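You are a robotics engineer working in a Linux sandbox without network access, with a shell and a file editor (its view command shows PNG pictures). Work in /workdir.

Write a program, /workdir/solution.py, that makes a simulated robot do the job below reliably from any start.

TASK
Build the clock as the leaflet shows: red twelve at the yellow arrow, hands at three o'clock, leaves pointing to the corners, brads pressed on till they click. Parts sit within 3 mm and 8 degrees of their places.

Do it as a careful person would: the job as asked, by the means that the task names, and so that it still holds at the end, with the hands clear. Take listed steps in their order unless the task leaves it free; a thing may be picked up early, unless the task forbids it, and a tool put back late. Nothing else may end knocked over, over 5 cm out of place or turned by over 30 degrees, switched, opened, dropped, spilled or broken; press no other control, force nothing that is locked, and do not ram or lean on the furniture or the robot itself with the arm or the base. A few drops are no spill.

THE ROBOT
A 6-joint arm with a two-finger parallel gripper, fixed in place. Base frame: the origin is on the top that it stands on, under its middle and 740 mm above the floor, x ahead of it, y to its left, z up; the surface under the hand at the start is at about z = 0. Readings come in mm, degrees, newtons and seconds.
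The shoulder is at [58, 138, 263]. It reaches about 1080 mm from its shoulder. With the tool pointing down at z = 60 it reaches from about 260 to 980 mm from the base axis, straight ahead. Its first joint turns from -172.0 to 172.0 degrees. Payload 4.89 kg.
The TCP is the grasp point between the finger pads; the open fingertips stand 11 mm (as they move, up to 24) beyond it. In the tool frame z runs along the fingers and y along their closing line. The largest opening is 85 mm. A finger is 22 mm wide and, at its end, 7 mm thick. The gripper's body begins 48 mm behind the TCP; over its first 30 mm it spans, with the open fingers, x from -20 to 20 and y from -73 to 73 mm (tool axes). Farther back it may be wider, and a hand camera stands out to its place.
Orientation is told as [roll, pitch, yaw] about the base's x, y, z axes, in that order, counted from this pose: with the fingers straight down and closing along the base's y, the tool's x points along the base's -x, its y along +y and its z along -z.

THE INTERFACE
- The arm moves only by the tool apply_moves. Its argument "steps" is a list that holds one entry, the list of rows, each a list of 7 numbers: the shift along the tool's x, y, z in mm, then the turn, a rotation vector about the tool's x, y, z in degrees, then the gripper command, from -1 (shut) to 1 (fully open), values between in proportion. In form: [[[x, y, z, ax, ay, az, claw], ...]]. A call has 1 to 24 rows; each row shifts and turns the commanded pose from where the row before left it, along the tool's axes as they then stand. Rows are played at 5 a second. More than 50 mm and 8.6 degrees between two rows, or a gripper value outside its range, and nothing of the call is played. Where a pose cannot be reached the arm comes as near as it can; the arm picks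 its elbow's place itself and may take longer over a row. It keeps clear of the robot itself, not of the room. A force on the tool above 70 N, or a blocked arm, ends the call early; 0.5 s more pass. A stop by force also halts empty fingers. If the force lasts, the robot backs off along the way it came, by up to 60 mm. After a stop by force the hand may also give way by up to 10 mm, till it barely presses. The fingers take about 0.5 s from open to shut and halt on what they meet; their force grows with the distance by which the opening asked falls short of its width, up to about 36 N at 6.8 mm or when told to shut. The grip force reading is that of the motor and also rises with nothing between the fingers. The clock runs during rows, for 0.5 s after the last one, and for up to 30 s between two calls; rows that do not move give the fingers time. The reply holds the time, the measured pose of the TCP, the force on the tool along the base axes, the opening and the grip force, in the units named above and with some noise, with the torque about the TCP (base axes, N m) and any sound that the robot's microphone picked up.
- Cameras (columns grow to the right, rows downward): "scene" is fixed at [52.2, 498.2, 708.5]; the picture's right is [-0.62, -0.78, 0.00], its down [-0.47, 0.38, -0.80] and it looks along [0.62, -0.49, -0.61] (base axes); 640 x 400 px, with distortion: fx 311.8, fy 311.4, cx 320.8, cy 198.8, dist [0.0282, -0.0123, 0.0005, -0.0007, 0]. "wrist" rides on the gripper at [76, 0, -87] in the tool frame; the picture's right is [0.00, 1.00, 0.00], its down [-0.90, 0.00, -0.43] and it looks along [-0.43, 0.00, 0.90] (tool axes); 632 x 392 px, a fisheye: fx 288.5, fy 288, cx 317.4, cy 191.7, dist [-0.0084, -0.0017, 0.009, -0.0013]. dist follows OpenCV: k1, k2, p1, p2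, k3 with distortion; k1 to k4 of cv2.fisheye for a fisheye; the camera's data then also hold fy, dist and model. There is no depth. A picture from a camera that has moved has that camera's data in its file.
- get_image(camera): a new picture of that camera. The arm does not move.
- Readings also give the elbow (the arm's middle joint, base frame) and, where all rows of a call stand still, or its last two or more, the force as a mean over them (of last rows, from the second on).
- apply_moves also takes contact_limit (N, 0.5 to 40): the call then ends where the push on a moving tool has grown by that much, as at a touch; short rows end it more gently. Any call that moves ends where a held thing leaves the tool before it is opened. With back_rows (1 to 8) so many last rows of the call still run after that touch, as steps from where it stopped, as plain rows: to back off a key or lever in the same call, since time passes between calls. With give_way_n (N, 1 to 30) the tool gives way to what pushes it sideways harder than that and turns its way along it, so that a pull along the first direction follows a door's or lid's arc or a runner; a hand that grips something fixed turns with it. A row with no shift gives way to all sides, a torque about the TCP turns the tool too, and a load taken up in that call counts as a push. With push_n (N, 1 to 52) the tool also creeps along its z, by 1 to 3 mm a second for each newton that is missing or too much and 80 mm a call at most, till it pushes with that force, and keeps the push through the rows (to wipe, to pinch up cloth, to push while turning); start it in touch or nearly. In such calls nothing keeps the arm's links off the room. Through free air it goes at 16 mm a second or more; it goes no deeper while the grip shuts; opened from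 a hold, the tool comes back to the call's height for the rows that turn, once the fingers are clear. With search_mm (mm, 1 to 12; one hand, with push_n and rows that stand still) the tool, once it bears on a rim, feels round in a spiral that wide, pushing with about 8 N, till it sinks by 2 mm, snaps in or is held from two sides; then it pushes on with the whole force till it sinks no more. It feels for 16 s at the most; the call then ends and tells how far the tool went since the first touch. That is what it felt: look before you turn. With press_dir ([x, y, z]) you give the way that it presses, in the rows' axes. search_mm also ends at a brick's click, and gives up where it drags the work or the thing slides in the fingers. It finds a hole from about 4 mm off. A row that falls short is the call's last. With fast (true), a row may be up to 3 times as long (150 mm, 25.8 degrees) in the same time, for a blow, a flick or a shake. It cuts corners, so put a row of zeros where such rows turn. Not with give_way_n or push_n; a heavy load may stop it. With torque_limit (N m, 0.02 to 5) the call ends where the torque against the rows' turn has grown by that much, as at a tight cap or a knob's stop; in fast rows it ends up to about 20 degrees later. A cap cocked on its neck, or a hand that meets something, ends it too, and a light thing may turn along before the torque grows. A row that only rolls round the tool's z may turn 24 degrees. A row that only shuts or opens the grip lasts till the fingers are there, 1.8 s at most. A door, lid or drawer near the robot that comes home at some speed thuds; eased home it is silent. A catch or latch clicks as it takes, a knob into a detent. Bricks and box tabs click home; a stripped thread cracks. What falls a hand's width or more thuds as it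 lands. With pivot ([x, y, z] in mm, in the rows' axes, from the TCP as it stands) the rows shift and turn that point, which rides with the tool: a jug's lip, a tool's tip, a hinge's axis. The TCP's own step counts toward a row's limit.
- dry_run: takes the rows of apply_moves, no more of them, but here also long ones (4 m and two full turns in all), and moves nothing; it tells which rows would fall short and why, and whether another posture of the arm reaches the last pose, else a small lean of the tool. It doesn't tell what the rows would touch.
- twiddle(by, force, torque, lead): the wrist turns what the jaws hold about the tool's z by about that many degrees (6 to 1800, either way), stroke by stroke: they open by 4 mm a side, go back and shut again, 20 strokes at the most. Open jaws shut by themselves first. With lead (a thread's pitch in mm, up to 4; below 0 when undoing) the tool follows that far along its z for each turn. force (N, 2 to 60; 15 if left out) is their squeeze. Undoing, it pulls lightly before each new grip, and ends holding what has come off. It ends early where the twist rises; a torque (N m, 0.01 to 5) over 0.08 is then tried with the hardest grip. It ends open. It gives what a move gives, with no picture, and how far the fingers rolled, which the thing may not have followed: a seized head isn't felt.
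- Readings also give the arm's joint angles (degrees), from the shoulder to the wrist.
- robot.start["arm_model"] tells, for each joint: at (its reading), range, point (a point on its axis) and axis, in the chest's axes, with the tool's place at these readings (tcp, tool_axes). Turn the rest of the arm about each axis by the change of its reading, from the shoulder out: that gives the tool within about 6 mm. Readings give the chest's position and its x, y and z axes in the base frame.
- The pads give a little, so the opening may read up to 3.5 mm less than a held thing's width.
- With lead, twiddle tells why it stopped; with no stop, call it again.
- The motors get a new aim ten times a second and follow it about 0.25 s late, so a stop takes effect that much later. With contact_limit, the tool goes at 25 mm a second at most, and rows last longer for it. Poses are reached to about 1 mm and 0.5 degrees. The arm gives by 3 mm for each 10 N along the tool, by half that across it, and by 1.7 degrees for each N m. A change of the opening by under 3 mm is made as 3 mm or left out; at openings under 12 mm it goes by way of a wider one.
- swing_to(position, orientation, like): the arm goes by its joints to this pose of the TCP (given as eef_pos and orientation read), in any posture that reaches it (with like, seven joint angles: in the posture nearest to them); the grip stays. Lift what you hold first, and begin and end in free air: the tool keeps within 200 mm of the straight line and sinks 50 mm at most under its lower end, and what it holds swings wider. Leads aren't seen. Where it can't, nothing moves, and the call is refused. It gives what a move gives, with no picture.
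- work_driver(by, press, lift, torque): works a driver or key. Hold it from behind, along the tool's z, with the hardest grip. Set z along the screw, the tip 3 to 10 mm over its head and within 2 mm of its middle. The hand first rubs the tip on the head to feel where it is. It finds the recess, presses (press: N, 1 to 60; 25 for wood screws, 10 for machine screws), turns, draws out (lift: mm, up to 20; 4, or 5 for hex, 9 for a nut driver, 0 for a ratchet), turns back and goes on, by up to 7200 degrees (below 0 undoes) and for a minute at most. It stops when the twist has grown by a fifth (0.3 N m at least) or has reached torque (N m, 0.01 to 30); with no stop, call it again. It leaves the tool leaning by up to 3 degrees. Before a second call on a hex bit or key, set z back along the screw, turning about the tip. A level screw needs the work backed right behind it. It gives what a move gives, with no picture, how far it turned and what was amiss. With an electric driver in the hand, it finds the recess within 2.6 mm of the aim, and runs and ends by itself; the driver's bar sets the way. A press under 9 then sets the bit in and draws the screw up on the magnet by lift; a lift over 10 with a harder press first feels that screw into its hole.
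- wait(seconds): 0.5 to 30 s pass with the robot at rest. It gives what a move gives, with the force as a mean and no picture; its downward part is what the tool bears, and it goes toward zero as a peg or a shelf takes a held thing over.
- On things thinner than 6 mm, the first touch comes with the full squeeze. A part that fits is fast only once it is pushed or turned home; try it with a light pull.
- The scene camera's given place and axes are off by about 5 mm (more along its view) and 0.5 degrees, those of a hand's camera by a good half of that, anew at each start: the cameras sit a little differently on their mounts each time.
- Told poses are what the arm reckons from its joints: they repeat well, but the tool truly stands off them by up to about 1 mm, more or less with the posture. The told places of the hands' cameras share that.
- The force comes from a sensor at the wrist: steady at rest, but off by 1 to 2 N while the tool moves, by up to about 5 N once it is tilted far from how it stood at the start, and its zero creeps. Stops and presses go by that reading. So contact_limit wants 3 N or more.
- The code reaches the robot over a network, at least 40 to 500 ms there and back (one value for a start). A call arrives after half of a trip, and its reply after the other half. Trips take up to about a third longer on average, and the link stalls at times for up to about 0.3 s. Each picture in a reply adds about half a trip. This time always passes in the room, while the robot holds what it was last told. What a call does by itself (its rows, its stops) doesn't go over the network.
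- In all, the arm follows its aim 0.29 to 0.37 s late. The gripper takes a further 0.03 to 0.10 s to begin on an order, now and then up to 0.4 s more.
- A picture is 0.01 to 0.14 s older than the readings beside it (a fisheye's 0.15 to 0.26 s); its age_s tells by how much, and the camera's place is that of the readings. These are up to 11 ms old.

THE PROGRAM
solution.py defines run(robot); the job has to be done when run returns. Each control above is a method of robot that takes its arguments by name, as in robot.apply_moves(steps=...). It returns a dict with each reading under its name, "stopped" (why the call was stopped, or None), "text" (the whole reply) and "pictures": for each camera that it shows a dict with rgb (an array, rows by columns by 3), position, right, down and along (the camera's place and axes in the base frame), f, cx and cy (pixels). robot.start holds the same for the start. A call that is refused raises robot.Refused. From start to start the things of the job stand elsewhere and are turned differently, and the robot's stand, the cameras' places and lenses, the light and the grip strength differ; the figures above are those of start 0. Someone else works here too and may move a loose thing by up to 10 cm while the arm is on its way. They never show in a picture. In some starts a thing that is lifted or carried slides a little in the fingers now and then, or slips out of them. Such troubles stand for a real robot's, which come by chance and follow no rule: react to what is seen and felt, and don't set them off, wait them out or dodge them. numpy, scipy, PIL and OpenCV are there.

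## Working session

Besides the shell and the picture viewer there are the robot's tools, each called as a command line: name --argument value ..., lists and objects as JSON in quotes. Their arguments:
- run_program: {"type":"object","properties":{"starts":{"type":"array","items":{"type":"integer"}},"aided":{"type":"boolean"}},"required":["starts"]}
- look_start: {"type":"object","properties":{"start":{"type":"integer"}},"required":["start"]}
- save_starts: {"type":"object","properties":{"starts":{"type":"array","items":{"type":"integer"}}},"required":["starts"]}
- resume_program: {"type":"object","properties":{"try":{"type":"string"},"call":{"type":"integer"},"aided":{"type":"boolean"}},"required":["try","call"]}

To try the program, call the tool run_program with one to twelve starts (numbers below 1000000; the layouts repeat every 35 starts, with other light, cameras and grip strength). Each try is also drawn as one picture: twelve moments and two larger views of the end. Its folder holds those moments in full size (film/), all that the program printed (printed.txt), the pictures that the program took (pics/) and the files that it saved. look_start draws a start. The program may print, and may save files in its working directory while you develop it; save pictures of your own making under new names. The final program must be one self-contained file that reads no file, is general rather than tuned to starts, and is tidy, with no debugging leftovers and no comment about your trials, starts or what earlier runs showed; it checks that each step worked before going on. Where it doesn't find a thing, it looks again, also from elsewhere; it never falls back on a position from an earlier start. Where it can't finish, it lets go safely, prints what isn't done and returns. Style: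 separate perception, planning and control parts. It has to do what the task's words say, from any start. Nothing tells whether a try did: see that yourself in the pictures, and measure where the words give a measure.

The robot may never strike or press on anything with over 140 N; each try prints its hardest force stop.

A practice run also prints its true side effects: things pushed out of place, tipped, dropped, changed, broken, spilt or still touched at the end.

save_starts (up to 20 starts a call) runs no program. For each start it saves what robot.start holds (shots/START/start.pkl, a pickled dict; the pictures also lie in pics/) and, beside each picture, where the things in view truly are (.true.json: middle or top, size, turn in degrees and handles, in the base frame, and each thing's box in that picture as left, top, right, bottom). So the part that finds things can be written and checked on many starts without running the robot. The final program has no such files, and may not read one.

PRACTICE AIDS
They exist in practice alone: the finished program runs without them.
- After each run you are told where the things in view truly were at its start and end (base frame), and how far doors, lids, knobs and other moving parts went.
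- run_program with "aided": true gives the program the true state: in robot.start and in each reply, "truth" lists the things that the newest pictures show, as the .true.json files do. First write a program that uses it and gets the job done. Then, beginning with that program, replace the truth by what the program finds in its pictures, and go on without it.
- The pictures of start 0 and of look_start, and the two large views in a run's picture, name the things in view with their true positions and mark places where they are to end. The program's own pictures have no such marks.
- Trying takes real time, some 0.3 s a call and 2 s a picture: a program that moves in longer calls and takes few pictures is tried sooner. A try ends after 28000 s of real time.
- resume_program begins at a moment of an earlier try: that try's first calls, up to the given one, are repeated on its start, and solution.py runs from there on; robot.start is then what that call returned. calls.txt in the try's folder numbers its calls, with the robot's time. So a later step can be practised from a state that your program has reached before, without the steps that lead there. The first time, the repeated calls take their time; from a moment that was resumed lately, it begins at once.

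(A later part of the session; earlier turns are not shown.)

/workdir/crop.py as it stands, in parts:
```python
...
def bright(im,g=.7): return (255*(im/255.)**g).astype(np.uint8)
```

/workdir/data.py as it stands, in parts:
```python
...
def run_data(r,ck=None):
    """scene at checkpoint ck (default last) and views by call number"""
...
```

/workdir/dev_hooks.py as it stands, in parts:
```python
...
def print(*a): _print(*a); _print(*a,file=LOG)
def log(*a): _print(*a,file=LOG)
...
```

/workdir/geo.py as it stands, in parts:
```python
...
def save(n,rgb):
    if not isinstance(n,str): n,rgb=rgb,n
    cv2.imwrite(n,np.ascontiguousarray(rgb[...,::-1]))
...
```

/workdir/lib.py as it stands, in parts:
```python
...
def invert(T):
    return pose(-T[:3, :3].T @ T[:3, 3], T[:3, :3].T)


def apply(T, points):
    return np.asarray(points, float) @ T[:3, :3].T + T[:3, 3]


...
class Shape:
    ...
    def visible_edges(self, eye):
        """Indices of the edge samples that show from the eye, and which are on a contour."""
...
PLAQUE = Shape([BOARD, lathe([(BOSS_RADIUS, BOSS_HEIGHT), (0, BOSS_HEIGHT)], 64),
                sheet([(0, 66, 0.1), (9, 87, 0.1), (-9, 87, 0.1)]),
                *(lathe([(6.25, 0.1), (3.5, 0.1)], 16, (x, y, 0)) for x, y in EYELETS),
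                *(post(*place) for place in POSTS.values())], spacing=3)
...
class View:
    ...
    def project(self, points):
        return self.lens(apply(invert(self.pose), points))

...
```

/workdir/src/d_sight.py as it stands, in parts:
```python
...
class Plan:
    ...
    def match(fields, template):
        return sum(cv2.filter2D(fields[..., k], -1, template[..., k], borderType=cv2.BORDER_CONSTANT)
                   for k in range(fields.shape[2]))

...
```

```bash
cd /workdir && cat src/e_scene.py
```

```text
SURE, LIKELY, FAINT = 0.85, 0.6, 0.3    # the quality of a fit


class Part:
    """A part that has been found; seat is the place on the plaque that it has taken, if any."""

    def __init__(self, kind, placed, quality):
        self.kind, self.pose, self.quality, self.seat = kind, placed, quality, None
        self.close_views, self.failed, self.troubles, self.doubted = [], [], 0, False

    @property
    def middle(self):
        return apply(self.pose, self.kind.middle)

    @property
    def tilt(self):
        return angle(self.pose[:3, 2], Z)

    @property
    def solid(self):
        return apply(self.pose, self.kind.solid)

    def covers(self, point, margin):
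        """Whether the part's outline from above, widened by the margin, holds the point."""
        outline = cv2.convexHull(apply(self.pose, self.kind.corners)[:, :2].astype(np.float32))
        inside = cv2.pointPolygonTest(outline, tuple(map(float, point[:2])), True)
        return inside > -margin and (self.kind is not RING or inside < 18.5 + margin)


class Scene:
    """Where everything stands, as far as the pictures have shown."""

    BORDER = np.array([125, 125])

    def __init__(self):
        self.camera = Camera()
        self.plaque = self.mat = self.leaflet = None
        self.racks, self.parts = [], []

    def furniture(self):
        """Triangles of all that is neither a part nor flat."""
        pieces = [stand_triangles()]
        if self.plaque is not None:
            pieces += [apply(self.plaque, piece) for piece in PLAQUE_SOLID]
        if self.leaflet is not None:
            pieces.append(apply(self.leaflet, LEAFLET.triangles))
        pieces += [apply(T, rack_solid(half)) for T, half in zip(self.racks, RACK_HALVES)]
        return np.concatenate(pieces)

    def screens(self, point, but=None, within=75):
        """Triangles of what may hide things near the point."""
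        return [self.furniture()] + [
            part.solid for part in self.parts if part is not but
            and np.linalg.norm(part.middle - point) < within + part.kind.radius]

    def floor_at(self, points):
        """The height of the table, mat, rack or plaque under each point."""
        points = np.atleast_2d(points)
        floor = np.zeros(len(points))
        for T, half in [(self.mat, MAT_HALF), *zip(self.racks, RACK_HALVES), (self.plaque, PLAQUE_HALF)]:
            floor[(np.abs(apply(invert(T), points)[:, :2]) < half).all(axis=1)] = T[2, 3]
        return floor

    def floors_round(self, point, reach):
        floors = self.floor_at(point + box_points((-reach, -reach, 0), (reach, reach, 0), reach / 3))
        return floors.min(), floors.max()

    def heap_round(self, point, reach, but=None):
        """The height of the highest part within reach of the point, on which another may lie."""
        return max((part.solid[..., 2].max() for part in self.parts
                    if part is not but and part.covers(point, reach)), default=0)

    def on_workplace(self, points):
        return (np.abs(apply(invert(self.mat), points)[:, :2]) < MAT_HALF + self.BORDER).all(axis=1)

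    def missing(self):
        """How many parts of each kind are still to be found."""
        counts = {kind: sum(seat.kind is kind for seat in SEATS)
                  - sum(part.kind is kind for part in self.parts) for kind in KINDS}
        return {kind: count for kind, count in counts.items() if count > 0}

    def move_plaque(self, placed):
        for part in self.parts:
            if part.seat is not None:
                part.pose = placed @ invert(self.plaque) @ part.pose
        self.plaque = placed

    # ---- the workplace ---------------------------------------------------------------

    def find_plaque(self, views):
        """Looks for the plaque all over the table."""
        plan = Plan((450, 0), 600, 2.5, MAT_TOP + PLAQUE_THICKNESS)
        guesses = plan.best_places(plan.mosaic(views, [], 1.5), PLAQUE, range(0, 360, 4), 4)
        fits = [settle(PLAQUE, views, guess @ pose(rotation=turn(Z, half_turn)),
                       [9, 9, 5, 0, 0, 3], (8, 5, 3, 2))
                for guess in guesses for half_turn in (0, 180)]
        fits = [(T, score) for T, score in fits if score > 0.35 and arrow_shows(views, T)]
        if fits:
            self.move_plaque(max(fits, key=lambda fit: fit[1])[0])
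        return bool(fits)

    def find_mat(self, views):
        """Takes the mat's colour from round the plaque, then finds the mat and the leaflet."""
        margin = box_points((-170, -130, -PLAQUE_THICKNESS), (170, 130, -PLAQUE_THICKNESS), 8)
        margin = apply(self.plaque, margin[(np.abs(margin[:, :2]) > (150, 115)).any(axis=1)])
        chroma = np.concatenate([sampled(view.layer("chroma"), view.project(margin)[None])[0][
            view.shows(margin), :2] for view in views])
        crowd = (np.linalg.norm(chroma[:, None] - chroma[::4], axis=2) < 0.03).sum(axis=0)
        near = np.linalg.norm(chroma - chroma[::4][crowd.argmax()], axis=1) < 0.04
        self.camera.mat_chroma = np.median(chroma[near], axis=0)
        plan = Plan(self.plaque[:2, 3], 620, 4, MAT_TOP)
        guess = plan.best_places(plan.mosaic(views, ["mat"], 1.5), MAT, range(0, 180, 2), 1)[0]
        if guess[:3, 1] @ guess[:3, 3] < 0:
            guess = guess @ pose(rotation=turn(Z, 180))
        self.mat, score = settle(MAT, views, guess, [9, 9, 0, 0, 0, 3], (10, 6, 4, 2), ["mat"],
                                 [self.furniture()])
        fits = [settle(LEAFLET, views, self.mat @ pose((x, MAT_HALF[1] + 10, -MAT_TOP)),
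                       [15, 15, 0, 0, 0, 2], (15, 10, 6, 3), ["white"], [self.furniture()])
                for x in range(-200, 201, 40)]
        self.leaflet, leaflet_score = max(fits, key=lambda fit: fit[1])
        return score > 0.2 and leaflet_score > 0.2

    def calibrate(self, views):
        """Fits the plaque's pose and the camera's seat on the hand together."""
        def place(values, view):
            return invert(view.told @ nudged(np.eye(4), values[6:])) @ nudged(self.plaque, values)

        values, score = align(PLAQUE, views, place, [8, 8, 8, 0.05, 0.05, 2, 4, 4, 4, 0.5, 0.5, 0.5],
                              (7, 5, 4, 2.5, 1.5, 1, 0.5, 0.3, 0.3))
        self.camera.seat, self.plaque = nudged(np.eye(4), values[6:]), nudged(self.plaque, values)
        return score > 0.4

    def find_racks(self, views):
        """Refines the mat and the leaflet in closer pictures, and finds the racks on the mat."""
        self.racks, screens = [], [self.furniture()]
        self.mat = settle(MAT, views, self.mat, [9, 9, 0, 0, 0, 1], (6, 4, 2, 1, 0.5), ["mat"],
                          screens)[0]
        self.leaflet = settle(LEAFLET, views, self.leaflet, [8, 8, 0, 0, 0, 1], (6, 4, 2, 1),
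                              ["white"], [stand_triangles()])[0]
        plan = Plan(self.mat[:2, 3], 460, 2, MAT_TOP + RACK_HEIGHT)
        fields = plan.mosaic(views, ["wood"], 1.5) * np.float32((0.3, 0.3, 1, 1))
        taken = [(self.plaque, PLAQUE_HALF)]
        fields *= (np.abs(apply(invert(self.mat), plan.points)[..., :2]) < MAT_HALF).all(axis=2)[..., None]
        for shape, half in zip(RACKS, RACK_HALVES):
            for T, size in taken:
                fields[(np.abs(apply(invert(T), plan.points)[..., :2]) < np.add(size, 10)).all(axis=2)] = 0
            guess = plan.best_places(fields, shape, range(0, 180, 3), 1)[0]
            self.racks.append(settle(shape, views, guess, [9, 9, 0, 0, 0, 3], (4, 2, 1, 0.5),
                                     ["wood"], screens)[0])
            taken.append((self.racks[-1], half))

    # ---- the parts -------------------------------------------------------------------

    def hints(self, kinds, views):
        """For each kind, places where the pictures suggest such a part, the most striking first."""
        found, templates, furniture = {kind: [] for kind in kinds}, {}, self.furniture()
        colours = sorted({kind.colours[0] for kind in kinds})
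        for view in views:
            reach = min(view.eye[2] - 14, 300)
            plan = Plan(view.eye + reach * view.pose[:3, :3] @ unit((0, -0.25, 1)), reach, 1.25, 14)
            fields = plan.fields(view, colours, 1.3)
            for kind in kinds:
                if kind not in templates:
                    templates[kind] = hint_template(plan, kind)
                own = 2 + 2 * colours.index(kind.colours[0])
                scores, points = plan.peaks(
                    plan.match(fields[..., [0, 1, own, own + 1]], templates[kind]), 10, 0.04)
                if len(points):
                    points = self.landing(view.eye, points)
                    good = (self.on_workplace(points) & (angle(points - view.eye, -Z) < 50)
                            & ~hidden_behind(furniture, view.eye, points + 3 * Z))
                    if not kind.has_stem:
                        scores = np.where(points[:, 2] > MAT_TOP + 12, 0.5, 1) * scores
                    found[kind] += zip(scores[good], points[good])
        places = {kind: [] for kind in kinds}
        for kind in kinds:
            for _, point in sorted(found[kind], key=lambda peak: -peak[0]):
                if all(np.linalg.norm(point - other) > 12 for other in places[kind]):
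                    places[kind].append(point)
        return places

    def landing(self, eye, points):
        """Where the lines of sight through the points first come a part's height above a floor."""
        result = points.copy()
        for floor in (0, MAT_TOP, MAT_TOP + RACK_HEIGHT, self.plaque[2, 3]):
            there = eye + (points - eye) * ((floor + 9 - eye[2]) / (points[:, 2:] - eye[2]))
            landed = self.floor_at(there) > floor - 1
            result[landed] = there[landed]
        return result

    def fit(self, kind, views, centre, reach, but=None):
        """The part that best explains the pictures within reach of the centre, or None."""
        screens = self.screens(centre, but)
        views = [view for view in views if view.shows(centre)[0]
                 and not hidden_behind(screens[0], view.eye, centre[None] + 4 * Z)[0]]
        if not views:
            return None
        views = sorted(views, key=lambda view: np.linalg.norm(view.eye - centre))[:3]
        low, high = self.floors_round(centre, kind.radius + reach / 2)
        floors = (min(low, high - STEM) if high > MAT_TOP + 1 else low,
                  max(high, self.heap_round(centre, kind.radius / 2, but)))
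        rotations = all_rotations(kind)
        tilts = angle(rotations[:, :, 2], Z)
        parts = [self.judge(kind, views, guess, screens)
                 for group, count in ((tilts < 1, 2), (tilts > 179, 1), (tilts < 181, 4))
                 for guess in search(kind, views, centre, reach, rotations[group], floors, count)]
        return max(parts, key=lambda part: part.quality)

    def refit(self, part, views, reach):
        """A known part as the pictures show it now, or None; if in doubt, it is sought more widely."""
        kind, others = part.kind, [other for other in self.parts if other is not part]
        fits = [self.fit(kind, views, part.middle, reach, part)]
        if fits[0] is None or fits[0].quality < SURE:
            near = [hint for hint in self.hints([kind], views)[kind]
                    if np.linalg.norm(hint - part.middle) < 80 and not claimed(hint, others)]
            fits += [self.fit(kind, views, hint, 11, part) for hint in near[:4]]
        return first(best_apart(filter(None, fits), others))

    def judge(self, kind, views, guess, screens):
        """The part near the guess: level if that fits as well, and rated by pictures and footing."""
        middle = apply(guess, kind.middle)
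        if kind is BRAD and (bore := upturned_bore(views, middle, self.floor_at(middle)[0])) is not None:
            return Part(kind, pose(bore, turn(X, 180)), SURE)
        placed, score = refine(kind, views, guess, [3, 3, 3, 12, 12, 12], 2.5, screens)
        middle, up = apply(placed, kind.middle), -Z if kind.is_round and guess[2, 2] < 0 else Z
        if angle(placed[:3, 2], up) < 14 or angle(guess[:3, 2], up) < 1:
            level = pose(middle, turn_onto(placed[:3, 2], up) @ placed[:3, :3]) @ pose(-kind.middle)
            level, level_score = refine(kind, views, level, [2, 2, 2, 0, 0, 0 if kind.is_round else 8],
                                        1.6, screens)
            low, high = self.floors_round(middle, 0.7 * kind.radius)
            if level_score > score * (0.8 if low == high or kind.has_stem else 0.96):
                placed, score = level, level_score + 0.06
        doubt = np.clip(0.03 * (abs(self.gap_under(kind, placed)) - 3), 0, 0.25)
        # Wood on the wooden table shows by its edges alone.
        colour = 2.5 * score - 1.2 if kind is BOBBIN else overlap(kind, views, placed)
        placed, marked = ring_as_printed(views, placed) if kind is RING else (placed, True)
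        return Part(kind, placed, min(score + colour - doubt, np.inf if marked else LIKELY - 0.1))

    def gap_under(self, kind, placed):
        """How far a part in this pose hovers above the floor; a stem may stand in a hole."""
        corners = apply(placed, kind.corners)
        floors = self.floor_at(corners)
        in_hole = (kind.corners[:, 2] < -1) & (floors > MAT_TOP + 1)
        return np.min((corners[:, 2] - floors)[~in_hole])

    def measure(self, part, view):
        """Refines a loose part's pose from a close picture; False if it doesn't lie as was thought."""
        screens, kind = self.screens(part.middle, part), part.kind
        seen = self.judge(kind, [view], part.pose, screens)
        if seen.quality > LIKELY and part.close_views:
            seen = self.judge(kind, part.close_views + [view], part.pose, screens)
        note("measure", seen.quality, seen.middle - part.middle, misturn(kind, seen.pose, part.pose))
        if seen.quality < LIKELY or np.linalg.norm(turn_between(seen.pose, part.pose)) > 6:
            return False
        if seen.tilt < 0.1:
            gap = self.gap_under(kind, part.pose)
            guess = pose(part.pose[:3, 3] - gap * Z * (abs(gap) < 2), seen.pose[:3, :3])
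            seen.pose = refine(kind, [view], guess, [2, 2, 0, 0, 0, 0 if kind.is_round else 6],
                               2.5, screens)[0]
        else:
            gap, sight = self.gap_under(kind, seen.pose), seen.middle - view.eye
            way = sight / sight[2] if angle(sight, -Z) < 55 else Z
            note("gap", gap)
            seen.pose = shifted(seen.pose, -gap * (0 < gap < 3) * way)
        part.pose = seen.pose
        return True

    def in_hand(self, kind, view, grasp, width, wary):
        """The grasp as the picture shows it, or None if the part is not where the jaws took it.

        A sprig rolls and narrows in the jaws, any part may have slid down in them, and a stem
        that shows is found by its own outline."""
        tool, taken = view.tool, view.tool @ invert(grasp)
        frame = pose(apply(tool, (fingertip(width) - 5) * Z), turn(Z, heading(tool[:3, 1]) - 90))
        aside, spin = 1 if kind.is_soft else 0.1, 0 if kind.is_round else 6
        ahead, up = (1, 0) if angle(frame[:3, 3] - view.eye, -Z) < 60 else (0, 1.5)

        def squash(placed):
            extent = min(width, np.ptp(apply(placed, kind.shape.vertices) @ tool[:3, 1]))
            narrowed = min(1, view.opening / extent) if kind.is_soft else 1
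            return tool @ np.diag([1, narrowed, 1, 1]) @ invert(tool)

        def best(guesses, freedom):
            return max((refine(kind, [view], guess, freedom, 1.6, (), frame, squash(guess))
                        for guess in guesses), key=lambda fit: fit[1])

        rolls = turns_about(3.5 * Y, np.sign(grasp[0, 1] * grasp[1, 1]) * np.arange(0, 28, 9))
        rolls = rolls if kind.is_soft else spins([0] if kind.is_round else range(-15, 16, 5))
        placed, score = best(taken @ rolls,
                             [ahead * (0.2 if kind in CLOCK_HANDS else 1), aside, up, 0, 0, spin])
        turned = pose(taken[:3, 3], placed[:3, :3])
        slid, slid_score = best([shifted(turned, -drop * Z) for drop in (0, 3, 6)],
                                [0.3 * ahead, aside, 2, 0, 4, spin])
        note("in hand", score, slid_score, (placed - taken)[:3, 3] @ frame[:3, :3], turn_between(taken, placed)[2], (slid - taken)[:3, 3] @ frame[:3, :3], turn_between(taken, slid) @ (frame[:3, :3].T @ taken[:3, :3]).T)
        if slid_score > (1.15 if wary else 1.5) * score + 0.02:
            placed, score = slid, slid_score
        if kind.has_stem and not stem_hidden(kind, grasp[None])[0]:
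            end, drawn = apply(placed, -STEM * Z), squash(placed)
            seen, match = stem_end(view, drawn @ placed)
            ray = apply(np.linalg.inv(drawn), seen) - view.eye
            weighted = ray * (1, 1, 8 if ahead else 1)
            seen = view.eye + ray * (weighted @ (end - view.eye)) / (weighted @ ray)
            note("stem", match, (seen - end) @ frame[:3, :3])
            placed = shifted(placed, (seen - end) * (match > 0.88))
        if kind is RING:
            placed = turned_to_twelve([view], placed)[0]
        return invert(placed) @ tool if score > 0.15 else None

    def on_seat(self, part, seat, views):
        """The part as it sits on the axis of a seat, at whatever height and however turned."""
        kind, home = part.kind, self.plaque @ seat.pose
        screens = self.screens(home[:3, 3], part)

        def fitted(rotation):
            guesses = [pose(home[:3, 3] + height * Z, rotation)
                       for height in np.arange(0, seat.entry + 3, 3)]
            fits = [refine(kind, views, guess, [0.4, 0.4, 2, 0, 0, 0 if kind.is_round else 8], 1.6,
                           screens, pose(guess[:3, 3])) for guess in guesses]
            return [Part(kind, placed, score + overlap(kind, views, placed)) for placed, score in fits]

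        fits = fitted(turn_onto(part.pose[:3, 2], Z) @ part.pose[:3, :3])
        if not kind.is_round and len(views) > 1 and max(fit.quality for fit in fits) < SURE:
            foot = home[2, 3] + kind.corners[:, 2].min()
            for guess in search(kind, views, home[:3, 3], 10, spins(range(0, 360, 6))[:, :3, :3],
                                (foot, foot), 2):
                fits += fitted(guess[:3, :3])
        seen = max(fits, key=lambda fit: fit.quality)
        if kind is RING:
            placed, score = refine(kind, views, seen.pose, [2, 2, 2, 3, 3, 0], 4, screens)
            seen = Part(kind, turned_to_twelve(views, placed)[0], score + overlap(kind, views, placed))
        note("on seat", seen.quality, (seen.pose - home)[:3, 3], turn_between(home, seen.pose))
        return seen

    def is_home(self, part, seat):
        """Whether the part is all the way down in the seat, however it is turned there."""
        off = (part.pose - self.plaque @ seat.pose)[:3, 3]
        if part.kind is BOBBIN and part.tilt > 90:
            off += 2 * apply(pose(rotation=part.pose[:3, :3]), BOBBIN.middle)
        tilt = min(part.tilt, 180 - part.tilt) if part.kind is BOBBIN else part.tilt
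        aside, above = (3.6, 1.6) if part.kind is RING else (2.2, 2.4)
        return np.linalg.norm(off[:2]) < aside and -3 < off[2] < above and tilt < 4

    def askew(self, part, seat):
        """By how much a part in a seat is turned from the way that it has to point."""
        return 0.0 if seat.any_turn else turn_between(self.plaque @ seat.pose, part.pose)[2]

    def sits(self, part, seat):
        return self.is_home(part, seat) and abs(self.askew(part, seat)) < 6.5

    def follow_plaque(self, views, screens=()):
        """Brings the plaque's pose up to date; False if it isn't about where it was.

        A small shift that shows only faintly is taken over in part."""
        screens = [*screens, *(part.solid for part in self.parts if part.seat is not None)]
        placed, score = settle(PLAQUE, views, self.plaque, [3, 3, 0.3, 0, 0, 1],
                               (4, 2.5, 1.5, 1, 0.5, 0.3), (), screens)
        note("plaque", score, (placed - self.plaque)[:3, 3])
        if score > 0.3:
            trust = 1 if distance(placed, self.plaque) > 3 else np.clip((score - 0.35) / 0.3, 0.2, 1)
            self.move_plaque(blend(self.plaque, placed, trust))
        return score > 0.3

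    def find_parts(self, wanted, views):
        """Adds at most so many parts of each kind to the known ones; gives the doubtful fits."""
        doubtful = []
        for kind, hints in self.hints(list(wanted), views).items():
            fits, tries = [], wanted[kind] + (16 if kind in (BOBBIN, BRAD) or len(wanted) < 4 else 5)
            for hint in hints:
                sure = best_apart([fit for fit in fits if fit.quality > SURE], self.parts)
                if not tries or len(sure) >= wanted[kind]:
                    break
                if not claimed(hint, self.parts + sure):
                    tries -= 1
                    fits += filter(None, [self.fit(kind, views, hint, 11)])
            fits = best_apart(fits, self.parts)
            self.parts += [fit for fit in fits[:wanted[kind]] if fit.quality > SURE]
            doubtful += [fit for fit in fits[:wanted[kind] + 2] if FAINT < fit.quality <= SURE]
        return sorted(doubtful, key=lambda fit: -fit.quality)


def claimed(point, parts):
    """Whether the point lies in or under one of the parts."""
    return any(part.covers(point, 1) and part.middle[2] > point[2] - 14 for part in parts)


def best_apart(fits, known):
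    """The fits, best first, without those that lie in a better one or in a known part."""
    chosen = []
    for fit in sorted(fits, key=lambda fit: -fit.quality):
        if not claimed(fit.middle, known + chosen):
            chosen.append(fit)
    return chosen


def hint_template(plan, kind):
    """A part from above, turned every way; only parts of dull colours are sought by their edges."""
    shape = kind.shape if kind.spot is None else Shape([rod(kind.spot, 0, 1)])
    template = plan.template(shape, range(0, 360, 10), kind.middle * (kind.spot is None))
    template[..., :2] *= 1.0 if kind in (BOBBIN, BRAD) else 0.15
    return template


def arrow_shows(views, plaque):
    """Whether there is something yellow where the plaque in this pose has its arrow."""
    arrow = apply(plaque, [ARROW])
    return any(sampled(view.layer("chroma"), view.project(arrow)[None])[0, 0, 1] > 0.5
               for view in views if view.shows(arrow)[0])


def upturned_bore(views, near, floor):
    """The mouth of a brad that stands on its head there, a dark hole in a silver face, or None."""
    around = spins(range(0, 360, 30))[:, :3, 0]
    mouths = box_points((-7, -7, 0), (7, 7, 0), 0.5) + (*near[:2], floor + 2 * BRAD.middle[2])
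    scores = np.zeros(len(mouths))
    for view in views:
        hole, face = (view.project(mouths[:, None] + radius * around) for radius in (1.5, 5.6))
        light = view.layer("chroma")[..., 2]
        contrast = np.minimum(sampled(light, face).min(axis=1) - sampled(light, hole).max(axis=1), 0.8)
        scores += contrast * sampled(view.layer("silver"), face).mean(axis=1) / len(views)
    note("bore", scores.max())
    return mouths[scores > 0.8 * scores.max()].mean(axis=0) if scores.max() > 0.35 else None


def dial_band(views, ring):
    """For each view, the chroma at every degree of the ring's face, and which degrees show."""
    around = spins(range(360))[:, :3, 0]
    band = apply(ring, np.arange(46, 60, 0.5)[:, None, None] * around + 8 * Z)
    for view in views:
        pixels = view.project(band)
        shown = sampled(view.layer("open"), pixels).min(axis=0) > 0.9
        if shown.any() and angle(ring[:3, 2], view.eye - ring[:3, 3]) < 80:
            yield sampled(view.layer("chroma"), pixels), shown


def turned_to_twelve(views, ring):
    """The ring's pose with its y toward the red twelve if that shows, and whether it does."""
    redness, looks = np.zeros(360), np.full(360, 1e-3)
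    for chroma, shown in dial_band(views, ring):
        red = chroma[..., 0].mean(axis=0)
        redness += shown * (red - np.median(red[shown]))
        looks += shown
    redness = ndimage.gaussian_filter1d(redness / looks, 4, mode="wrap")
    twelve = redness.argmax()
    if redness[twelve] < 0.1 or np.take(looks, range(twelve - 10, twelve + 11), mode="wrap").min() < 1:
        return ring, False
    return ring @ pose(rotation=turn(Z, twelve - 90)), True


def face_is_blank(views, ring):
    """Whether most of the ring's face shows, and no numerals on it."""
    for chroma, shown in dial_band(views, ring):
        light = chroma[8:-8, :, 2].mean(axis=0)
        print_depth = ndimage.grey_closing(light, 15, mode="wrap") - light
        if shown.mean() > 0.6 and print_depth[shown].mean() < 0.025:
            return True
    return False


def ring_as_printed(views, ring):
    """The ring's pose as the print on its face tells it, and whether it does."""
    over = pose(2 * RING.middle, turn(X, 180))
    for placed in (ring, ring @ over):
        turned, marked = turned_to_twelve(views, placed)
        if marked or face_is_blank(views, placed):
            return (turned if marked else placed @ over), True
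    return ring, False
```

```bash
cd /workdir && sed -n '/#290 brad of the teal/,/#444/p' runs/050_start85/log.txt | grep -v " bore " | cut -c1-220 | head -90
```

```text
== #290 brad of the teal gear t=438 cpu=122/270MB
    290 take brad [622.9    7.58   8.07] 0.0 w 16 5.5 tilt 0.0 0.06 tip [0.  0.  1.5] short 0.0
    294 measure 1.19 [ 0.46 -0.15 -0.77] 0.0
    294 measured [ 0.1  -0.06 -0.07] [ 0.  0. -0.] T:none
    298 grip 15.9 41.5 [-0.58 -0.6  -0.26]
    302 plaque 0.72 [ 0.18 -0.14 -0.14]
    305 plaque 0.59 [1.17 3.74 2.13]
    305 before T:none
    305 in hand 0.34 0.35 [0.01 0.07 0.  ] -0.0 [ 0.64  0.07 -0.44] [-0.   -2.23  0.  ]
    305 after  T:none
    306 above [-0.22 -0.08]
    307 height 3.58 1.6 [ 0.5 -0.2  1.2]
    308 height 3.48 1.6 [-0.4 -0.2  6.1]
    309 height 3.38 1.6 [-1.6  0.2 11.5]
    310 height 3.28 1.6 [-2.8  0.3 16.5]
    311 height 2.48 1.6 [-3.   0.7 19.8]
    314 plaque 0.63 [-0.13  1.12  1.53]
    314 on seat 0.14 [0.   0.1  0.19] [   0.      0.07 -135.08]
    321 plaque 0.66 [-0.83 -4.9  -3.6 ]
    321 on seat 0.16 [ 0.   -0.31 -0.09] [   0.      0.07 -135.26]
    321 seated T:none T:none
brad of the teal gear: the part is not in its seat
    353 take brad [565.58 -35.06   8.16] 0.0 w 16 5.5 tilt 0.0 0.06 tip [0.  0.  1.5] short 0.0
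    358 measure 1.24 [ 0.59 -0.58 -1.08] 0.0
    358 measured [ 0.12 -0.45 -0.16] [0. 0. 0.] T:none
    360 grip 15.9 41.9 [-0.36 -0.2  -0.26]
    364 plaque 0.7 [-0.15  0.26 -0.14]
    367 plaque 0.39 [2.04 2.43 0.86]
    367 before T:none
    367 in hand 0.34 0.36 [-0.2   0.06  0.  ] 0.0 [ 0.83  0.06 -0.87] [-0. -3.  0.]
    367 after  T:none
    369 above [-0.11 -0.42]
    370 height 3.63 1.6 [ 1.1 -0.2  0. ]
    371 height 3.03 1.6 [-2.3 -0.3  3.8]
    372 height 0.33 1.6 [-2.1 -0.2  1.3]
    375 plaque 0.71 [-1.76 -2.47 -0.76]
    375 on seat 1.21 [-0.28  0.12  0.82] [   0.      0.07 -136.38]
    375 seated T:none T:none
    380 press 15 -0.33
   #381 {'push_n': 28} [560.3, 83.9, 76.2] F [-5.8, 0.3, 28.3] op 0.0 32.0 {'heard': 'snap'}
    381 press 28 -1.43
== #383 brad of the gold gear t=583 cpu=143/287MB
    383 take brad [644.79  35.11   8.37] 0.0 w 16 5.5 tilt 0.0 0.06 tip [0.  0.  1.5] short 0.0
    387 measure 1.19 [ 1.59 -0.04 -3.71] 0.0
    387 measured [-0.06  0.33 -0.37] [ 0.  0. -0.] T:none
    390 grip 15.9 41.7 [-0.45  0.49  0.04]
    394 plaque 0.74 [-0.24  0.24  0.16]
    397 plaque 0.8 [-0.05  0.01  0.39]
    397 before T:none
    397 in hand 0.33 0.34 [0.3  0.06 0.  ] 0.0 [0.41 0.04 0.34] [-0.   -2.04  0.  ]
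    397 after  T:none
    398 above [0.28 0.34]
    399 height 2.14 1.6 [ 1.7 -0.1  0.4]
    402 plaque 0.78 [ 0.04 -0.27 -0.36]
    402 on seat 1.27 [-0.42  0.37  1.19] [   0.      0.07 -135.09]
    402 seated T:none T:none
    407 press 15 -0.7
   #408 {'push_n': 28} [487.0, 1.0, 76.7] F [-3.0, -0.1, 29.7] op 0.0 31.5 {'heard': 'snap'}
    408 press 28 -1.4
== #410 brad of the white gear t=617 cpu=144/287MB
    410 take brad [ 468.82 -128.54    7.75] 0.0 w 16 5.5 tilt 0.0 0.06 tip [0.  0.  2.5] short 0.0
    414 measure 1.13 [ 0.07  0.43 -0.17] 0.0
    414 measured [-0.12  0.53  0.25] [ 0.  0. -0.] T:none
    416 grip 15.9 42.2 [ 0.41 -0.12  0.24]
    420 plaque 0.7 [-0.05  0.1  -0.02]
    423 plaque 0.73 [ 0.26 -0.01 -0.01]
    423 before T:none
    423 in hand 0.34 0.35 [0.29 0.05 0.  ] 0.0 [0.46 0.05 0.04] [-0.   -1.94  0.  ]
    423 after  T:none
    424 above [-0.17  0.13]
    425 height 1.32 1.6 [ 1.2 -0.7  1.6]
    428 plaque 0.7 [-0.31  0.08  0.2 ]
    428 on seat 0.72 [-0.16  0.25  1.73] [   0.01    0.07 -119.91]
    435 plaque 0.75 [ 0.2  -0.36 -0.24]
    435 on seat 0.74 [0.33 0.44 1.  ] [   0.01    0.07 -119.91]
    435 seated T:none T:none
    441 press 15 -0.43
   #442 {'push_n': 28} [445.2, 17.1, 89.5] F [-3.7, 0.8, 26.1] op 0.0 31.9 {'heard': 'snap'}
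    442 press 28 -1.33
== #444 brad of the orange gear t=661 cpu=147/287MB
```

View /workdir/runs/050_start85/film.png

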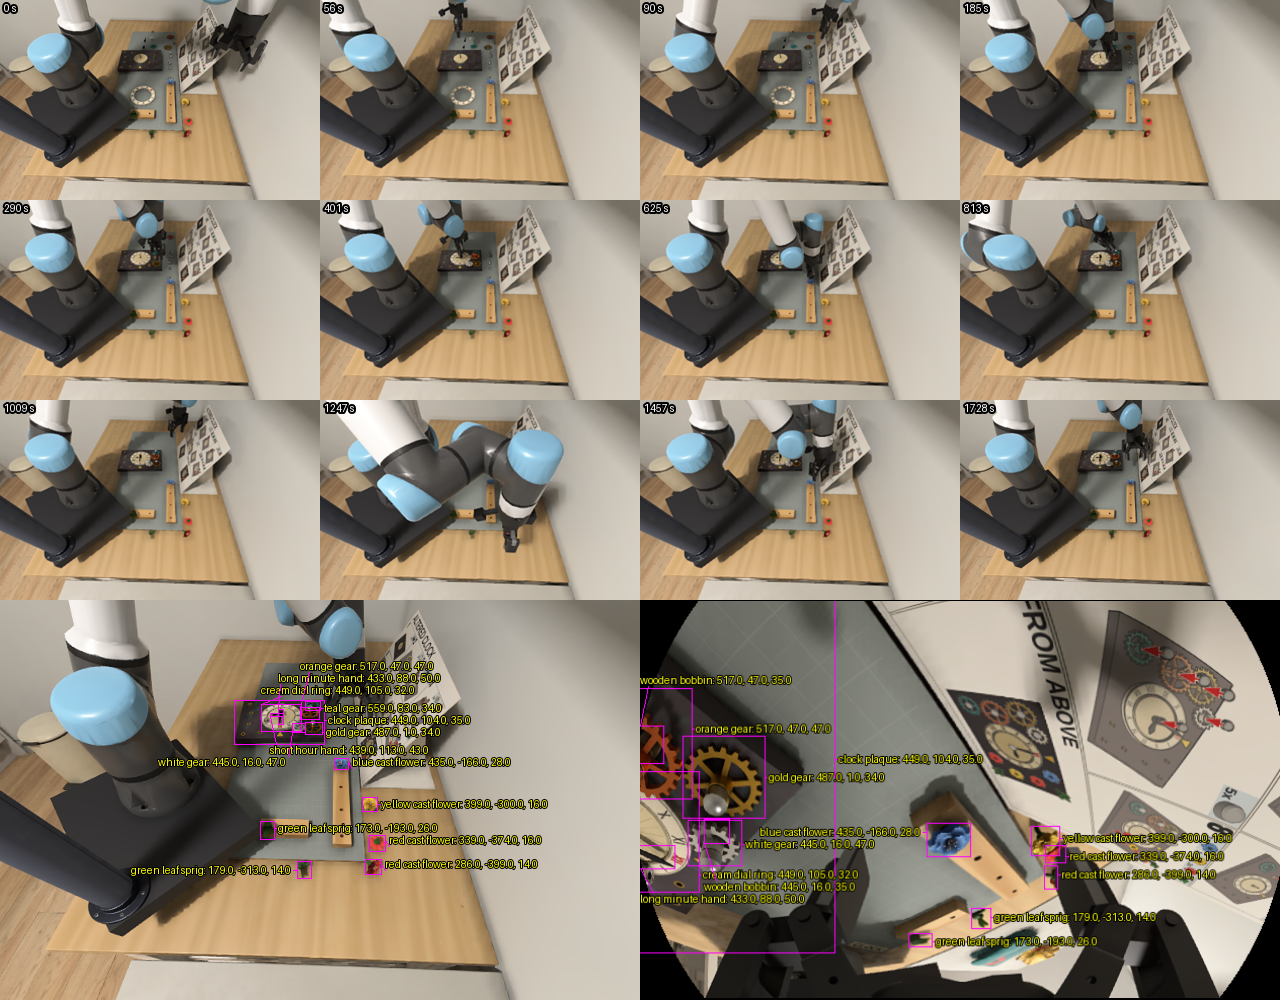

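```bash
cd /workdir && python3 - <<'E'
import re,glob,numpy as np
for f in sorted(glob.glob('runs/04[4-9]_*/log.txt')+glob.glob('runs/05*/log.txt')):
    ck=''; out=[]
    for l in open(f):
        if l.startswith('=='): ck=l.split(' t=')[0][3:]
        m=re.match(r'\s*(\d+) plaque (\S+) \[(.*?)\]',l)
        if m:
            v=np.array(m[3].split(),float)
            if np.linalg.norm(v)>1.3: out.append(f"{m[1]} {ck.split(' ',1)[1][:14]} {m[2]} {v.round(1).tolist()}")
    if out: print(f.split('/')[1], ' | '.join(out)[:900])
E
cat src/d_sight.py | sed -n 1,260p
```

```text
045_start13 1258 lower leaves 0.43 [-0.8, -1.7, 0.3]
046_start18 655 lower leaves 0.45 [-1.2, 2.0, 0.6] | 662 lower leaves 0.54 [0.9, -1.8, -0.4] | 736 lower leaves 0.4 [-2.2, 2.0, 0.7]
046_start20 583 upper leaves 0.63 [-0.7, 1.2, -0.1] | 737 lower leaves 0.64 [-0.2, -1.4, -0.0]
048_start23 647 lower leaves 0.46 [0.4, 1.4, 0.6]
048_start24 698 lower leaves 0.43 [-2.2, -1.0, 0.6]
048_start26 643 lower leaves 0.41 [-1.6, -1.0, 0.4]
049_start27 691 lower leaves 0.55 [0.9, 1.2, 0.0]
049_start30 657 lower leaves 0.42 [-1.2, 1.7, 1.0]
049_start31 656 lower leaves 0.29 [-3.0, 0.1, -0.1] | 669 lower leaves 0.36 [-4.7, -0.1, -0.1] | 675 lower leaves 0.4 [-0.7, 5.4, -0.1] | 691 lower leaves 0.29 [-2.5, -0.1, 0.1] | 704 lower leaves 0.3 [-2.6, -0.3, 0.1] | 783 lower leaves 0.74 [1.5, 0.5, 0.4] | 793 lower leaves 0.41 [-2.8, -1.3, 0.7] | 802 lower leaves 0.75 [2.0, 1.1, -0.0]
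049_start33 571 lower leaves 0.69 [-1.6, -1.0, -0.6] | 579 lower leaves 0.73 [1.0, 1.0, 0.2] | 734 audit 0.4 [0.8, -1.0, 0.8]
050_start72 710 audit 0.36 [1.0, -1.0, 0.8]
050_start76 639 lower leaves 0.63 [3.1, 3.3, -0.0] | 663 lower leaves 0.68 [-3.0, -3.2, 0.1] | 668 lower leaves 0.64 [3.1, 3.1, 0.0] | 675 lower leaves 0.65 [-3.3, -3.0, -0.3]
050_start85 305 brad of the te 0.59 [1.2, 3.7, 2.1] | 314 brad of the te 0.63 [-0.1, 1.1, 1.5] | 321 brad of the te 0.66 [-0.8, -4.9, -3.6] | 367 brad of the te 0.39 [2.0, 2.4, 0.9] | 375 brad of the te 0.71 [-1.8, -2.5, -0.8]
# ======================================================================================
# Perception: pictures of the hand camera, and fitting shapes to them.
# ======================================================================================

class Camera:
    """What has been learnt about the hand camera: its true seat and how it renders the mat."""

    def __init__(self):
        self.seat = np.eye(4)
        self.mat_chroma = np.zeros(2, np.float32)


class View:
    """One picture, with the tool's pose and opening when it was taken."""

    def __init__(self, camera, picture, tool, opening):
        axes = np.array([picture["right"], picture["down"], picture["along"]], float).T
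        self.told = pose(picture["position"], Rotation.from_matrix(axes).as_matrix())
        self.camera, self.tool, self.opening, self.rgb = camera, tool, opening, picture["rgb"]
        self.focal = np.array([picture["f"], picture["fy"]])
        self.centre = np.array([picture["cx"], picture["cy"]])
        self.distortion = np.array(picture["dist"])
        self.fingers = apply(tool, hand_triangles(opening))

    @property
    def pose(self):
        return self.told @ self.camera.seat

    @property
    def eye(self):
        return self.pose[:3, 3]

    def lens(self, points):
        """The pixels of points that are given in the camera's axes."""
        radius = np.hypot(points[..., 0], points[..., 1]) + 1e-9
        off_axis = np.arctan2(radius, points[..., 2])
        bent = off_axis * np.polyval([*self.distortion[::-1], 1], off_axis ** 2)
        return points[..., :2] * (bent / radius)[..., None] * self.focal + self.centre

    def project(self, points):
        return self.lens(apply(invert(self.pose), points))

    def in_frame(self, pixels):
        size = np.array(self.rgb.shape[1::-1])
        return (((pixels > 3) & (pixels < size - 4)).all(axis=-1)
                & (np.linalg.norm(pixels - self.centre, axis=-1) < 0.485 * size[0]))

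    def shows(self, points):
        points = np.atleast_2d(points)
        return self.in_frame(self.project(points)) & ~hidden_behind(self.fingers, self.eye, points)

    @functools.lru_cache(30)
    def layer(self, name):
        """The picture as "contrast", "chroma", "open" (not covered by the hand) or a colour."""
        make = {"contrast": self._contrast, "chroma": self._chroma, "open": self._open}
        if name in make:
            return make[name]()
        likeness = self._likeness(*COLOURS[name])
        return np.maximum(likeness, self._glare()) if name in PALE_COLOURS else likeness

    def _contrast(self):
        red, green, blue = np.moveaxis(self.rgb.astype(np.float32), 2, 0)
        return np.dstack([blurred((red + green + blue) / 3, 0.5), blurred(red - green, 0.8),
                          blurred((red + green) / 2 - blue, 0.8)])

    def _chroma(self):
        red, green, blue = np.moveaxis(np.log(blurred(self.rgb.astype(np.float32), 0.8) + 6), 2, 0)
        lightness = (red + green + blue) / 3
        usual = np.percentile(lightness[:len(lightness) * 2 // 3:4, ::4], 60)
        return np.dstack([red - green, green - blue, lightness - usual])

    def _open(self):
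        rows, columns = np.indices(self.rgb.shape[:2])
        mask = self.in_frame(np.dstack([columns, rows])).astype(np.float32)
        for part in hand_boxes(self.opening):
            outline = self.project(apply(self.tool, box_points(*part, 8)))
            cv2.fillConvexPoly(mask, cv2.convexHull(outline.round().astype(np.int32)), 0)
        return mask

    def _glare(self):
        """Where the picture is too bright to tell one pale colour from another."""
        rgb = blurred(self.rgb.astype(np.float32), 0.8)
        return np.clip((rgb.max(axis=2) - 238) / 10, 0, 1) * (np.ptp(rgb, axis=2) < 32)

    def _likeness(self, chroma, along, across, lightness):
        layer, hue = self.layer("chroma"), unit(chroma).astype(np.float32)
        off = layer[..., :2] - self.camera.mat_chroma - np.float32(chroma)
        spread = (off @ hue / along) ** 2 + (off @ (hue[::-1] * np.float32((1, -1))) / across) ** 2
        inside = np.minimum(layer[..., 2] - lightness[0], lightness[1] - layer[..., 2])
        return np.clip(0.5 + inside / 0.4, 0, 1) / (1 + spread ** 3)


def blurred(image, sigma):
    return cv2.GaussianBlur(image, (0, 0), sigma)


def sampled(image, pixels, smooth=cv2.INTER_LINEAR):
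    """The image at a 2-d array of pixels."""
    return cv2.remap(image, pixels.astype(np.float32), None, smooth,
                     borderMode=cv2.BORDER_REPLICATE)


def edge_profiles(shape, colours, view, placed, screens, reach):
    """Looks across each visible edge of a shape, placed in the camera's axes, for a contrast.

    Gives the edge points, their pixels, normals and weights, and for each of them the offsets
    and strengths of the contrasts found, or None if nothing of the shape shows."""
    index, contour = shape.visible_edges(np.linalg.inv(placed)[:3, 3])
    pixels = view.lens(apply(placed, shape.points[index]))
    seen = view.in_frame(pixels) & ~hidden_behind(
        np.concatenate([view.fingers, *screens]), view.eye,
        apply(view.pose @ placed, shape.points[index]))
    if not seen.any():
        return None
    index, contour, pixels = index[seen], contour[seen], pixels[seen]
    points = shape.points[index]
    along, inward = (10 * (view.lens(apply(placed, points + 0.1 * direction[index])) - pixels)
                     for direction in (shape.tangents, shape.inward))
    weights = np.minimum(np.linalg.norm(along, axis=1) * shape.lengths[index] / 3, 1)
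    along = unit(along)
    normals = along[:, ::-1] * (1, -1)
    normals *= np.where(np.sum(normals * inward, axis=1) > 0, -1, 1)[:, None]
    offsets = np.arange(-np.ceil(reach) - 2, np.ceil(reach) + 2.1, 0.5)
    lines = pixels[:, None] + offsets[:, None] * normals[:, None]
    profile = sum(sampled(view.layer("contrast"), lines + k * along[:, None], cv2.INTER_CUBIC)
                  for k in (-1, 0, 1)) / 3
    slope = np.linalg.norm(profile[:, 4:-2] - profile[:, 2:-4], axis=2)
    before, here, after = slope[:, :-2], slope[:, 1:-1], slope[:, 2:]
    peak = (here > before) & (here >= after)
    exact = offsets[4:-4] + 0.25 * peak * (before - after) / np.minimum(before - 2 * here + after, -1e-6)
    faint = 1.6 if "wood" in colours else 3.0    # wood may lie on the wooden table
    strength = peak * (here ** 2 / (here ** 2 + faint ** 2)) ** 2
    for colour in set(colours):
        own = (np.array(colours) == colour)[shape.piece[index]]
        if own.any():
            likeness = sampled(view.layer(colour), lines[own])
            inside, outside = likeness[:, :-8], likeness[:, 8:] * (colour != "wood")
            strength[own] *= np.where(contour[own, None], (0.15 + 0.85 * inside) * (1 - 0.6 * outside),
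                                      0.1 + 0.6 * np.maximum(inside, outside))
    return points, pixels, normals, weights, exact, strength


def align(shape, views, place, freedom, widths, colours=(), screens=()):
    """Fits a shape's edges to the pictures; gives the best parameters and a score up to 1.

    place(parameters, view) is the shape's pose in the camera's axes, freedom tells how far
    each parameter may be from zero, and widths (mm) how far from each edge to look, by rounds."""
    freedom = np.asarray(freedom, float)
    free, values, score = np.flatnonzero(freedom), np.zeros(len(freedom)), 0.0
    for width in widths:
        found = []
        for view in views:
            placed = place(values, view)
            spread = np.hypot(0.7, width * view.focal[0] / np.linalg.norm(placed[:3, 3]))
            profiles = edge_profiles(shape, colours, view, placed, screens, 2.5 * spread)
            if profiles is not None:
                points, pixels, normals, weights, offsets, strength = profiles
                moved = [view.lens(apply(place(values + step, view), points)) - pixels
                         for step in 1e-3 * np.eye(len(values))[free]]
                slopes = 1e3 * np.sum(np.array(moved) * normals, axis=2).T
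                found.append((slopes / spread, weights, offsets / spread, strength))
        if not found:
            return values, 0.0
        change = np.zeros(len(free))
        for _ in range(5):
            normal = np.diag(freedom[free] ** -2)
            pull, support = -normal @ values[free], 0.0
            for slopes, weights, offsets, strength in found:
                votes = strength * np.exp(-0.5 * (offsets - (slopes @ change)[:, None]) ** 2)
                total = votes.sum(axis=1)
                trust = weights / (total + 0.2)
                normal = normal + slopes.T @ (slopes * (trust * total)[:, None])
                pull = pull + slopes.T @ (trust * np.sum(votes * offsets, axis=1))
                support += weights @ votes.max(axis=1)
            change = np.linalg.solve(normal, pull)
        values[free] += change
        score = support / (sum(entry[1].sum() for entry in found) + 2)
    return values, score


def refine(kind, views, guess, freedom, reach=2.5, screens=(), frame=None, squash=np.eye(4)):
    """The pose of a part near the guess, and its score.

    freedom (mm and degrees) is along and about the axes of the frame, or else about the base's
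    axes through the part's middle. squash is how the jaws deform the part."""
    frame = pose(apply(guess, kind.middle)) if frame is None else frame
    within = invert(frame) @ guess

    def moved(values):
        return frame @ nudged(np.eye(4), values) @ within

    widths = [w for w in (4, 2.5, 1.6, 1.0, 0.6) if kind.slack < w <= reach] + [kind.slack] * 2
    values, score = align(kind.shape, views,
                          lambda values, view: invert(view.pose) @ squash @ moved(values),
                          freedom, widths, kind.colours, screens)
    placed = moved(values)
    if kind.is_round:
        placed[:3, :3] = turn_onto(guess[:3, 2], placed[:3, 2]) @ guess[:3, :3]
    return placed, score


def stem_end(view, placed):
    """Where the end of a part's stem shows, at the expected distance, and how well it matches."""
    cell, end = 0.2, apply(placed, -STEM * Z)
    sight = unit(end - view.eye)
    right = unit(np.cross(sight, placed[:3, 2]))
    axes, window, anchor = np.array([right, np.cross(sight, right)]), (9, 8), np.array([5, 3.6])
    grid = np.dstack(np.meshgrid(*(np.arange(-half, half + cell / 2, cell) for half in window)))
    rgb = sampled(view.rgb.astype(np.float32), view.project(end + grid @ axes), cv2.INTER_CUBIC)
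    green = np.maximum(rgb @ np.float32((-2, 3, -1)), -45)    # brass and grey look alike in this
    outline = ((apply(placed, stem().reshape(-1, 3)) - end) @ axes.T + anchor) / cell
    template = cv2.fillConvexPoly(np.zeros((37, 51), np.float32),
                                  cv2.convexHull((16 * outline).astype(np.int32)), 1, shift=4)
    _, score, _, at = cv2.minMaxLoc(
        cv2.matchTemplate(green, blurred(template, 2.5), cv2.TM_CCOEFF_NORMED))
    return end + (np.array(at) * cell + anchor - window) @ axes, score


def overlap(kind, views, placed):
    """How well the colours of a part in this pose cover those in the pictures, from 0 to 1."""
    colours = sorted(set(kind.colours) - {"mirror"})
    paint = np.array([1 + (colours + ["mirror"]).index(colour) for colour in kind.colours])[kind.shape.owner]
    triangles = apply(placed, kind.shape.triangles)
    common, either = np.zeros(len(colours)), np.full(len(colours), 30.0)
    for view in views:
        middle = apply(placed, kind.middle)
        half = int(1.35 * kind.radius * view.focal[0] / np.linalg.norm(middle - view.eye))
        corner = view.project(middle).round() - half
        corners = (16 * (view.project(triangles) - corner)).astype(np.int32)
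        canvas = np.zeros((2 * half + 1,) * 2, np.uint8)
        for k in np.argsort(-np.linalg.norm(triangles.mean(axis=1) - view.eye, axis=1)):
            cv2.fillConvexPoly(canvas, corners[k], int(paint[k]), shift=4)
        pixels = corner + np.dstack(np.indices(canvas.shape)[::-1])
        near = ndimage.distance_transform_edt(canvas == 0) < 8 * half / kind.radius
        counted = near * (canvas <= len(colours)) * sampled(view.layer("open"), pixels)
        for k, colour in enumerate(colours):
            drawn, seen = counted * (canvas == k + 1), counted * sampled(view.layer(colour), pixels)
            common[k] += np.minimum(drawn, seen).sum()
            either[k] += np.maximum(drawn, seen).sum()
    weights = np.sqrt(either)
    return weights @ (common / either) / weights.sum()


def edge_field(contrast, sigma):
    """Edge directions as doubled angles, so that the two ways across an edge count alike."""
    dy, dx = np.gradient(contrast, axis=(0, 1))
    xx, yy, xy = (np.sum(a * b, axis=2) for a, b in ((dx, dx), (dy, dy), (dx, dy)))
    field = np.dstack([xx - yy, 2 * xy]) / (xx + yy + 3.0 ** 2)[..., None]
    return blurred(field, sigma) * sigma * 1.2


def fields_at(view, pixels, colours, sigma):
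    """Edge directions and the slopes of the colours, two channels each, on a grid of pixels."""
    fields = [edge_field(sampled(view.layer("contrast"), pixels), sigma)]
    for colour in colours:
        dy, dx = np.gradient(blurred(sampled(view.layer(colour), pixels), 1.3 * sigma))
        fields.append(-3.2 * sigma * np.dstack([dx, dy]))
    return np.dstack(fields) * sampled(view.layer("open"), pixels)[..., None]
```

```bash
cd /workdir && ./build.sh && cat > t_pl.py <<'E'
import lib; lib.note=lambda *a:None
from data import *
def overlay(v,T):
    im=bright(v.rgb).copy()
    idx=PLAQUE.visible_edges(apply(invert(T),v.eye))[0]
    for q in v.project(apply(T,PLAQUE.points[idx])): cv2.circle(im,(int(q[0]*8),int(q[1]*8)),6,(255,0,255),-1,cv2.LINE_AA,3)
    return im
ims=[]
for r,ck,ns in (('050_start85',290,(305,367)),('050_start76',None,(639,668))):
    S,V=run_data(r,ck); print(r,list(V.C)[-6:],S.plaque[:3,3])
    if ck is None:
        ck=max(c for c in V.C if c<ns[0]); S,V=run_data(r,ck)
    for n in ns:
        n=max(k for k in V.numbers if k<=n); ims.append(overlay(V[n],S.plaque))
save('v/a.png',np.vstack([np.hstack(ims[:2]),np.hstack(ims[2:])]))
E
OMP_NUM_THREADS=1 python3 t_pl.py; grep -n "PLAQUE" src/c_parts.py; grep -n "def settle" -A14 src/d_sight.py
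```

```text
050_start85 [290, 383, 410, 444, 473, 1040] [449.14 104.51  28.01]
050_start76 [488, 511, 531, 611, 676, 695] [405.45  61.08  27.43]
150:PLAQUE_HALF, PLAQUE_THICKNESS = (130, 95), 20
165:BOARD = box((*np.negative(PLAQUE_HALF), -PLAQUE_THICKNESS), (*PLAQUE_HALF, 0))
166:PLAQUE = Shape([BOARD, lathe([(BOSS_RADIUS, BOSS_HEIGHT), (0, BOSS_HEIGHT)], 64),
170:PLAQUE_SOLID = [BOARD, rod(BOSS_RADIUS, 0, BOSS_HEIGHT + 1, 48),
406:def settle(shape, views, guess, freedom, widths, colours=(), screens=()):
407-    """The pose of a piece of the workplace near the guess, and its score."""
408-    values, score = align(shape, views, lambda values, view: invert(view.pose) @ nudged(guess, values),
409-                          freedom, widths, colours, screens)
410-    return nudged(guess, values), score
```

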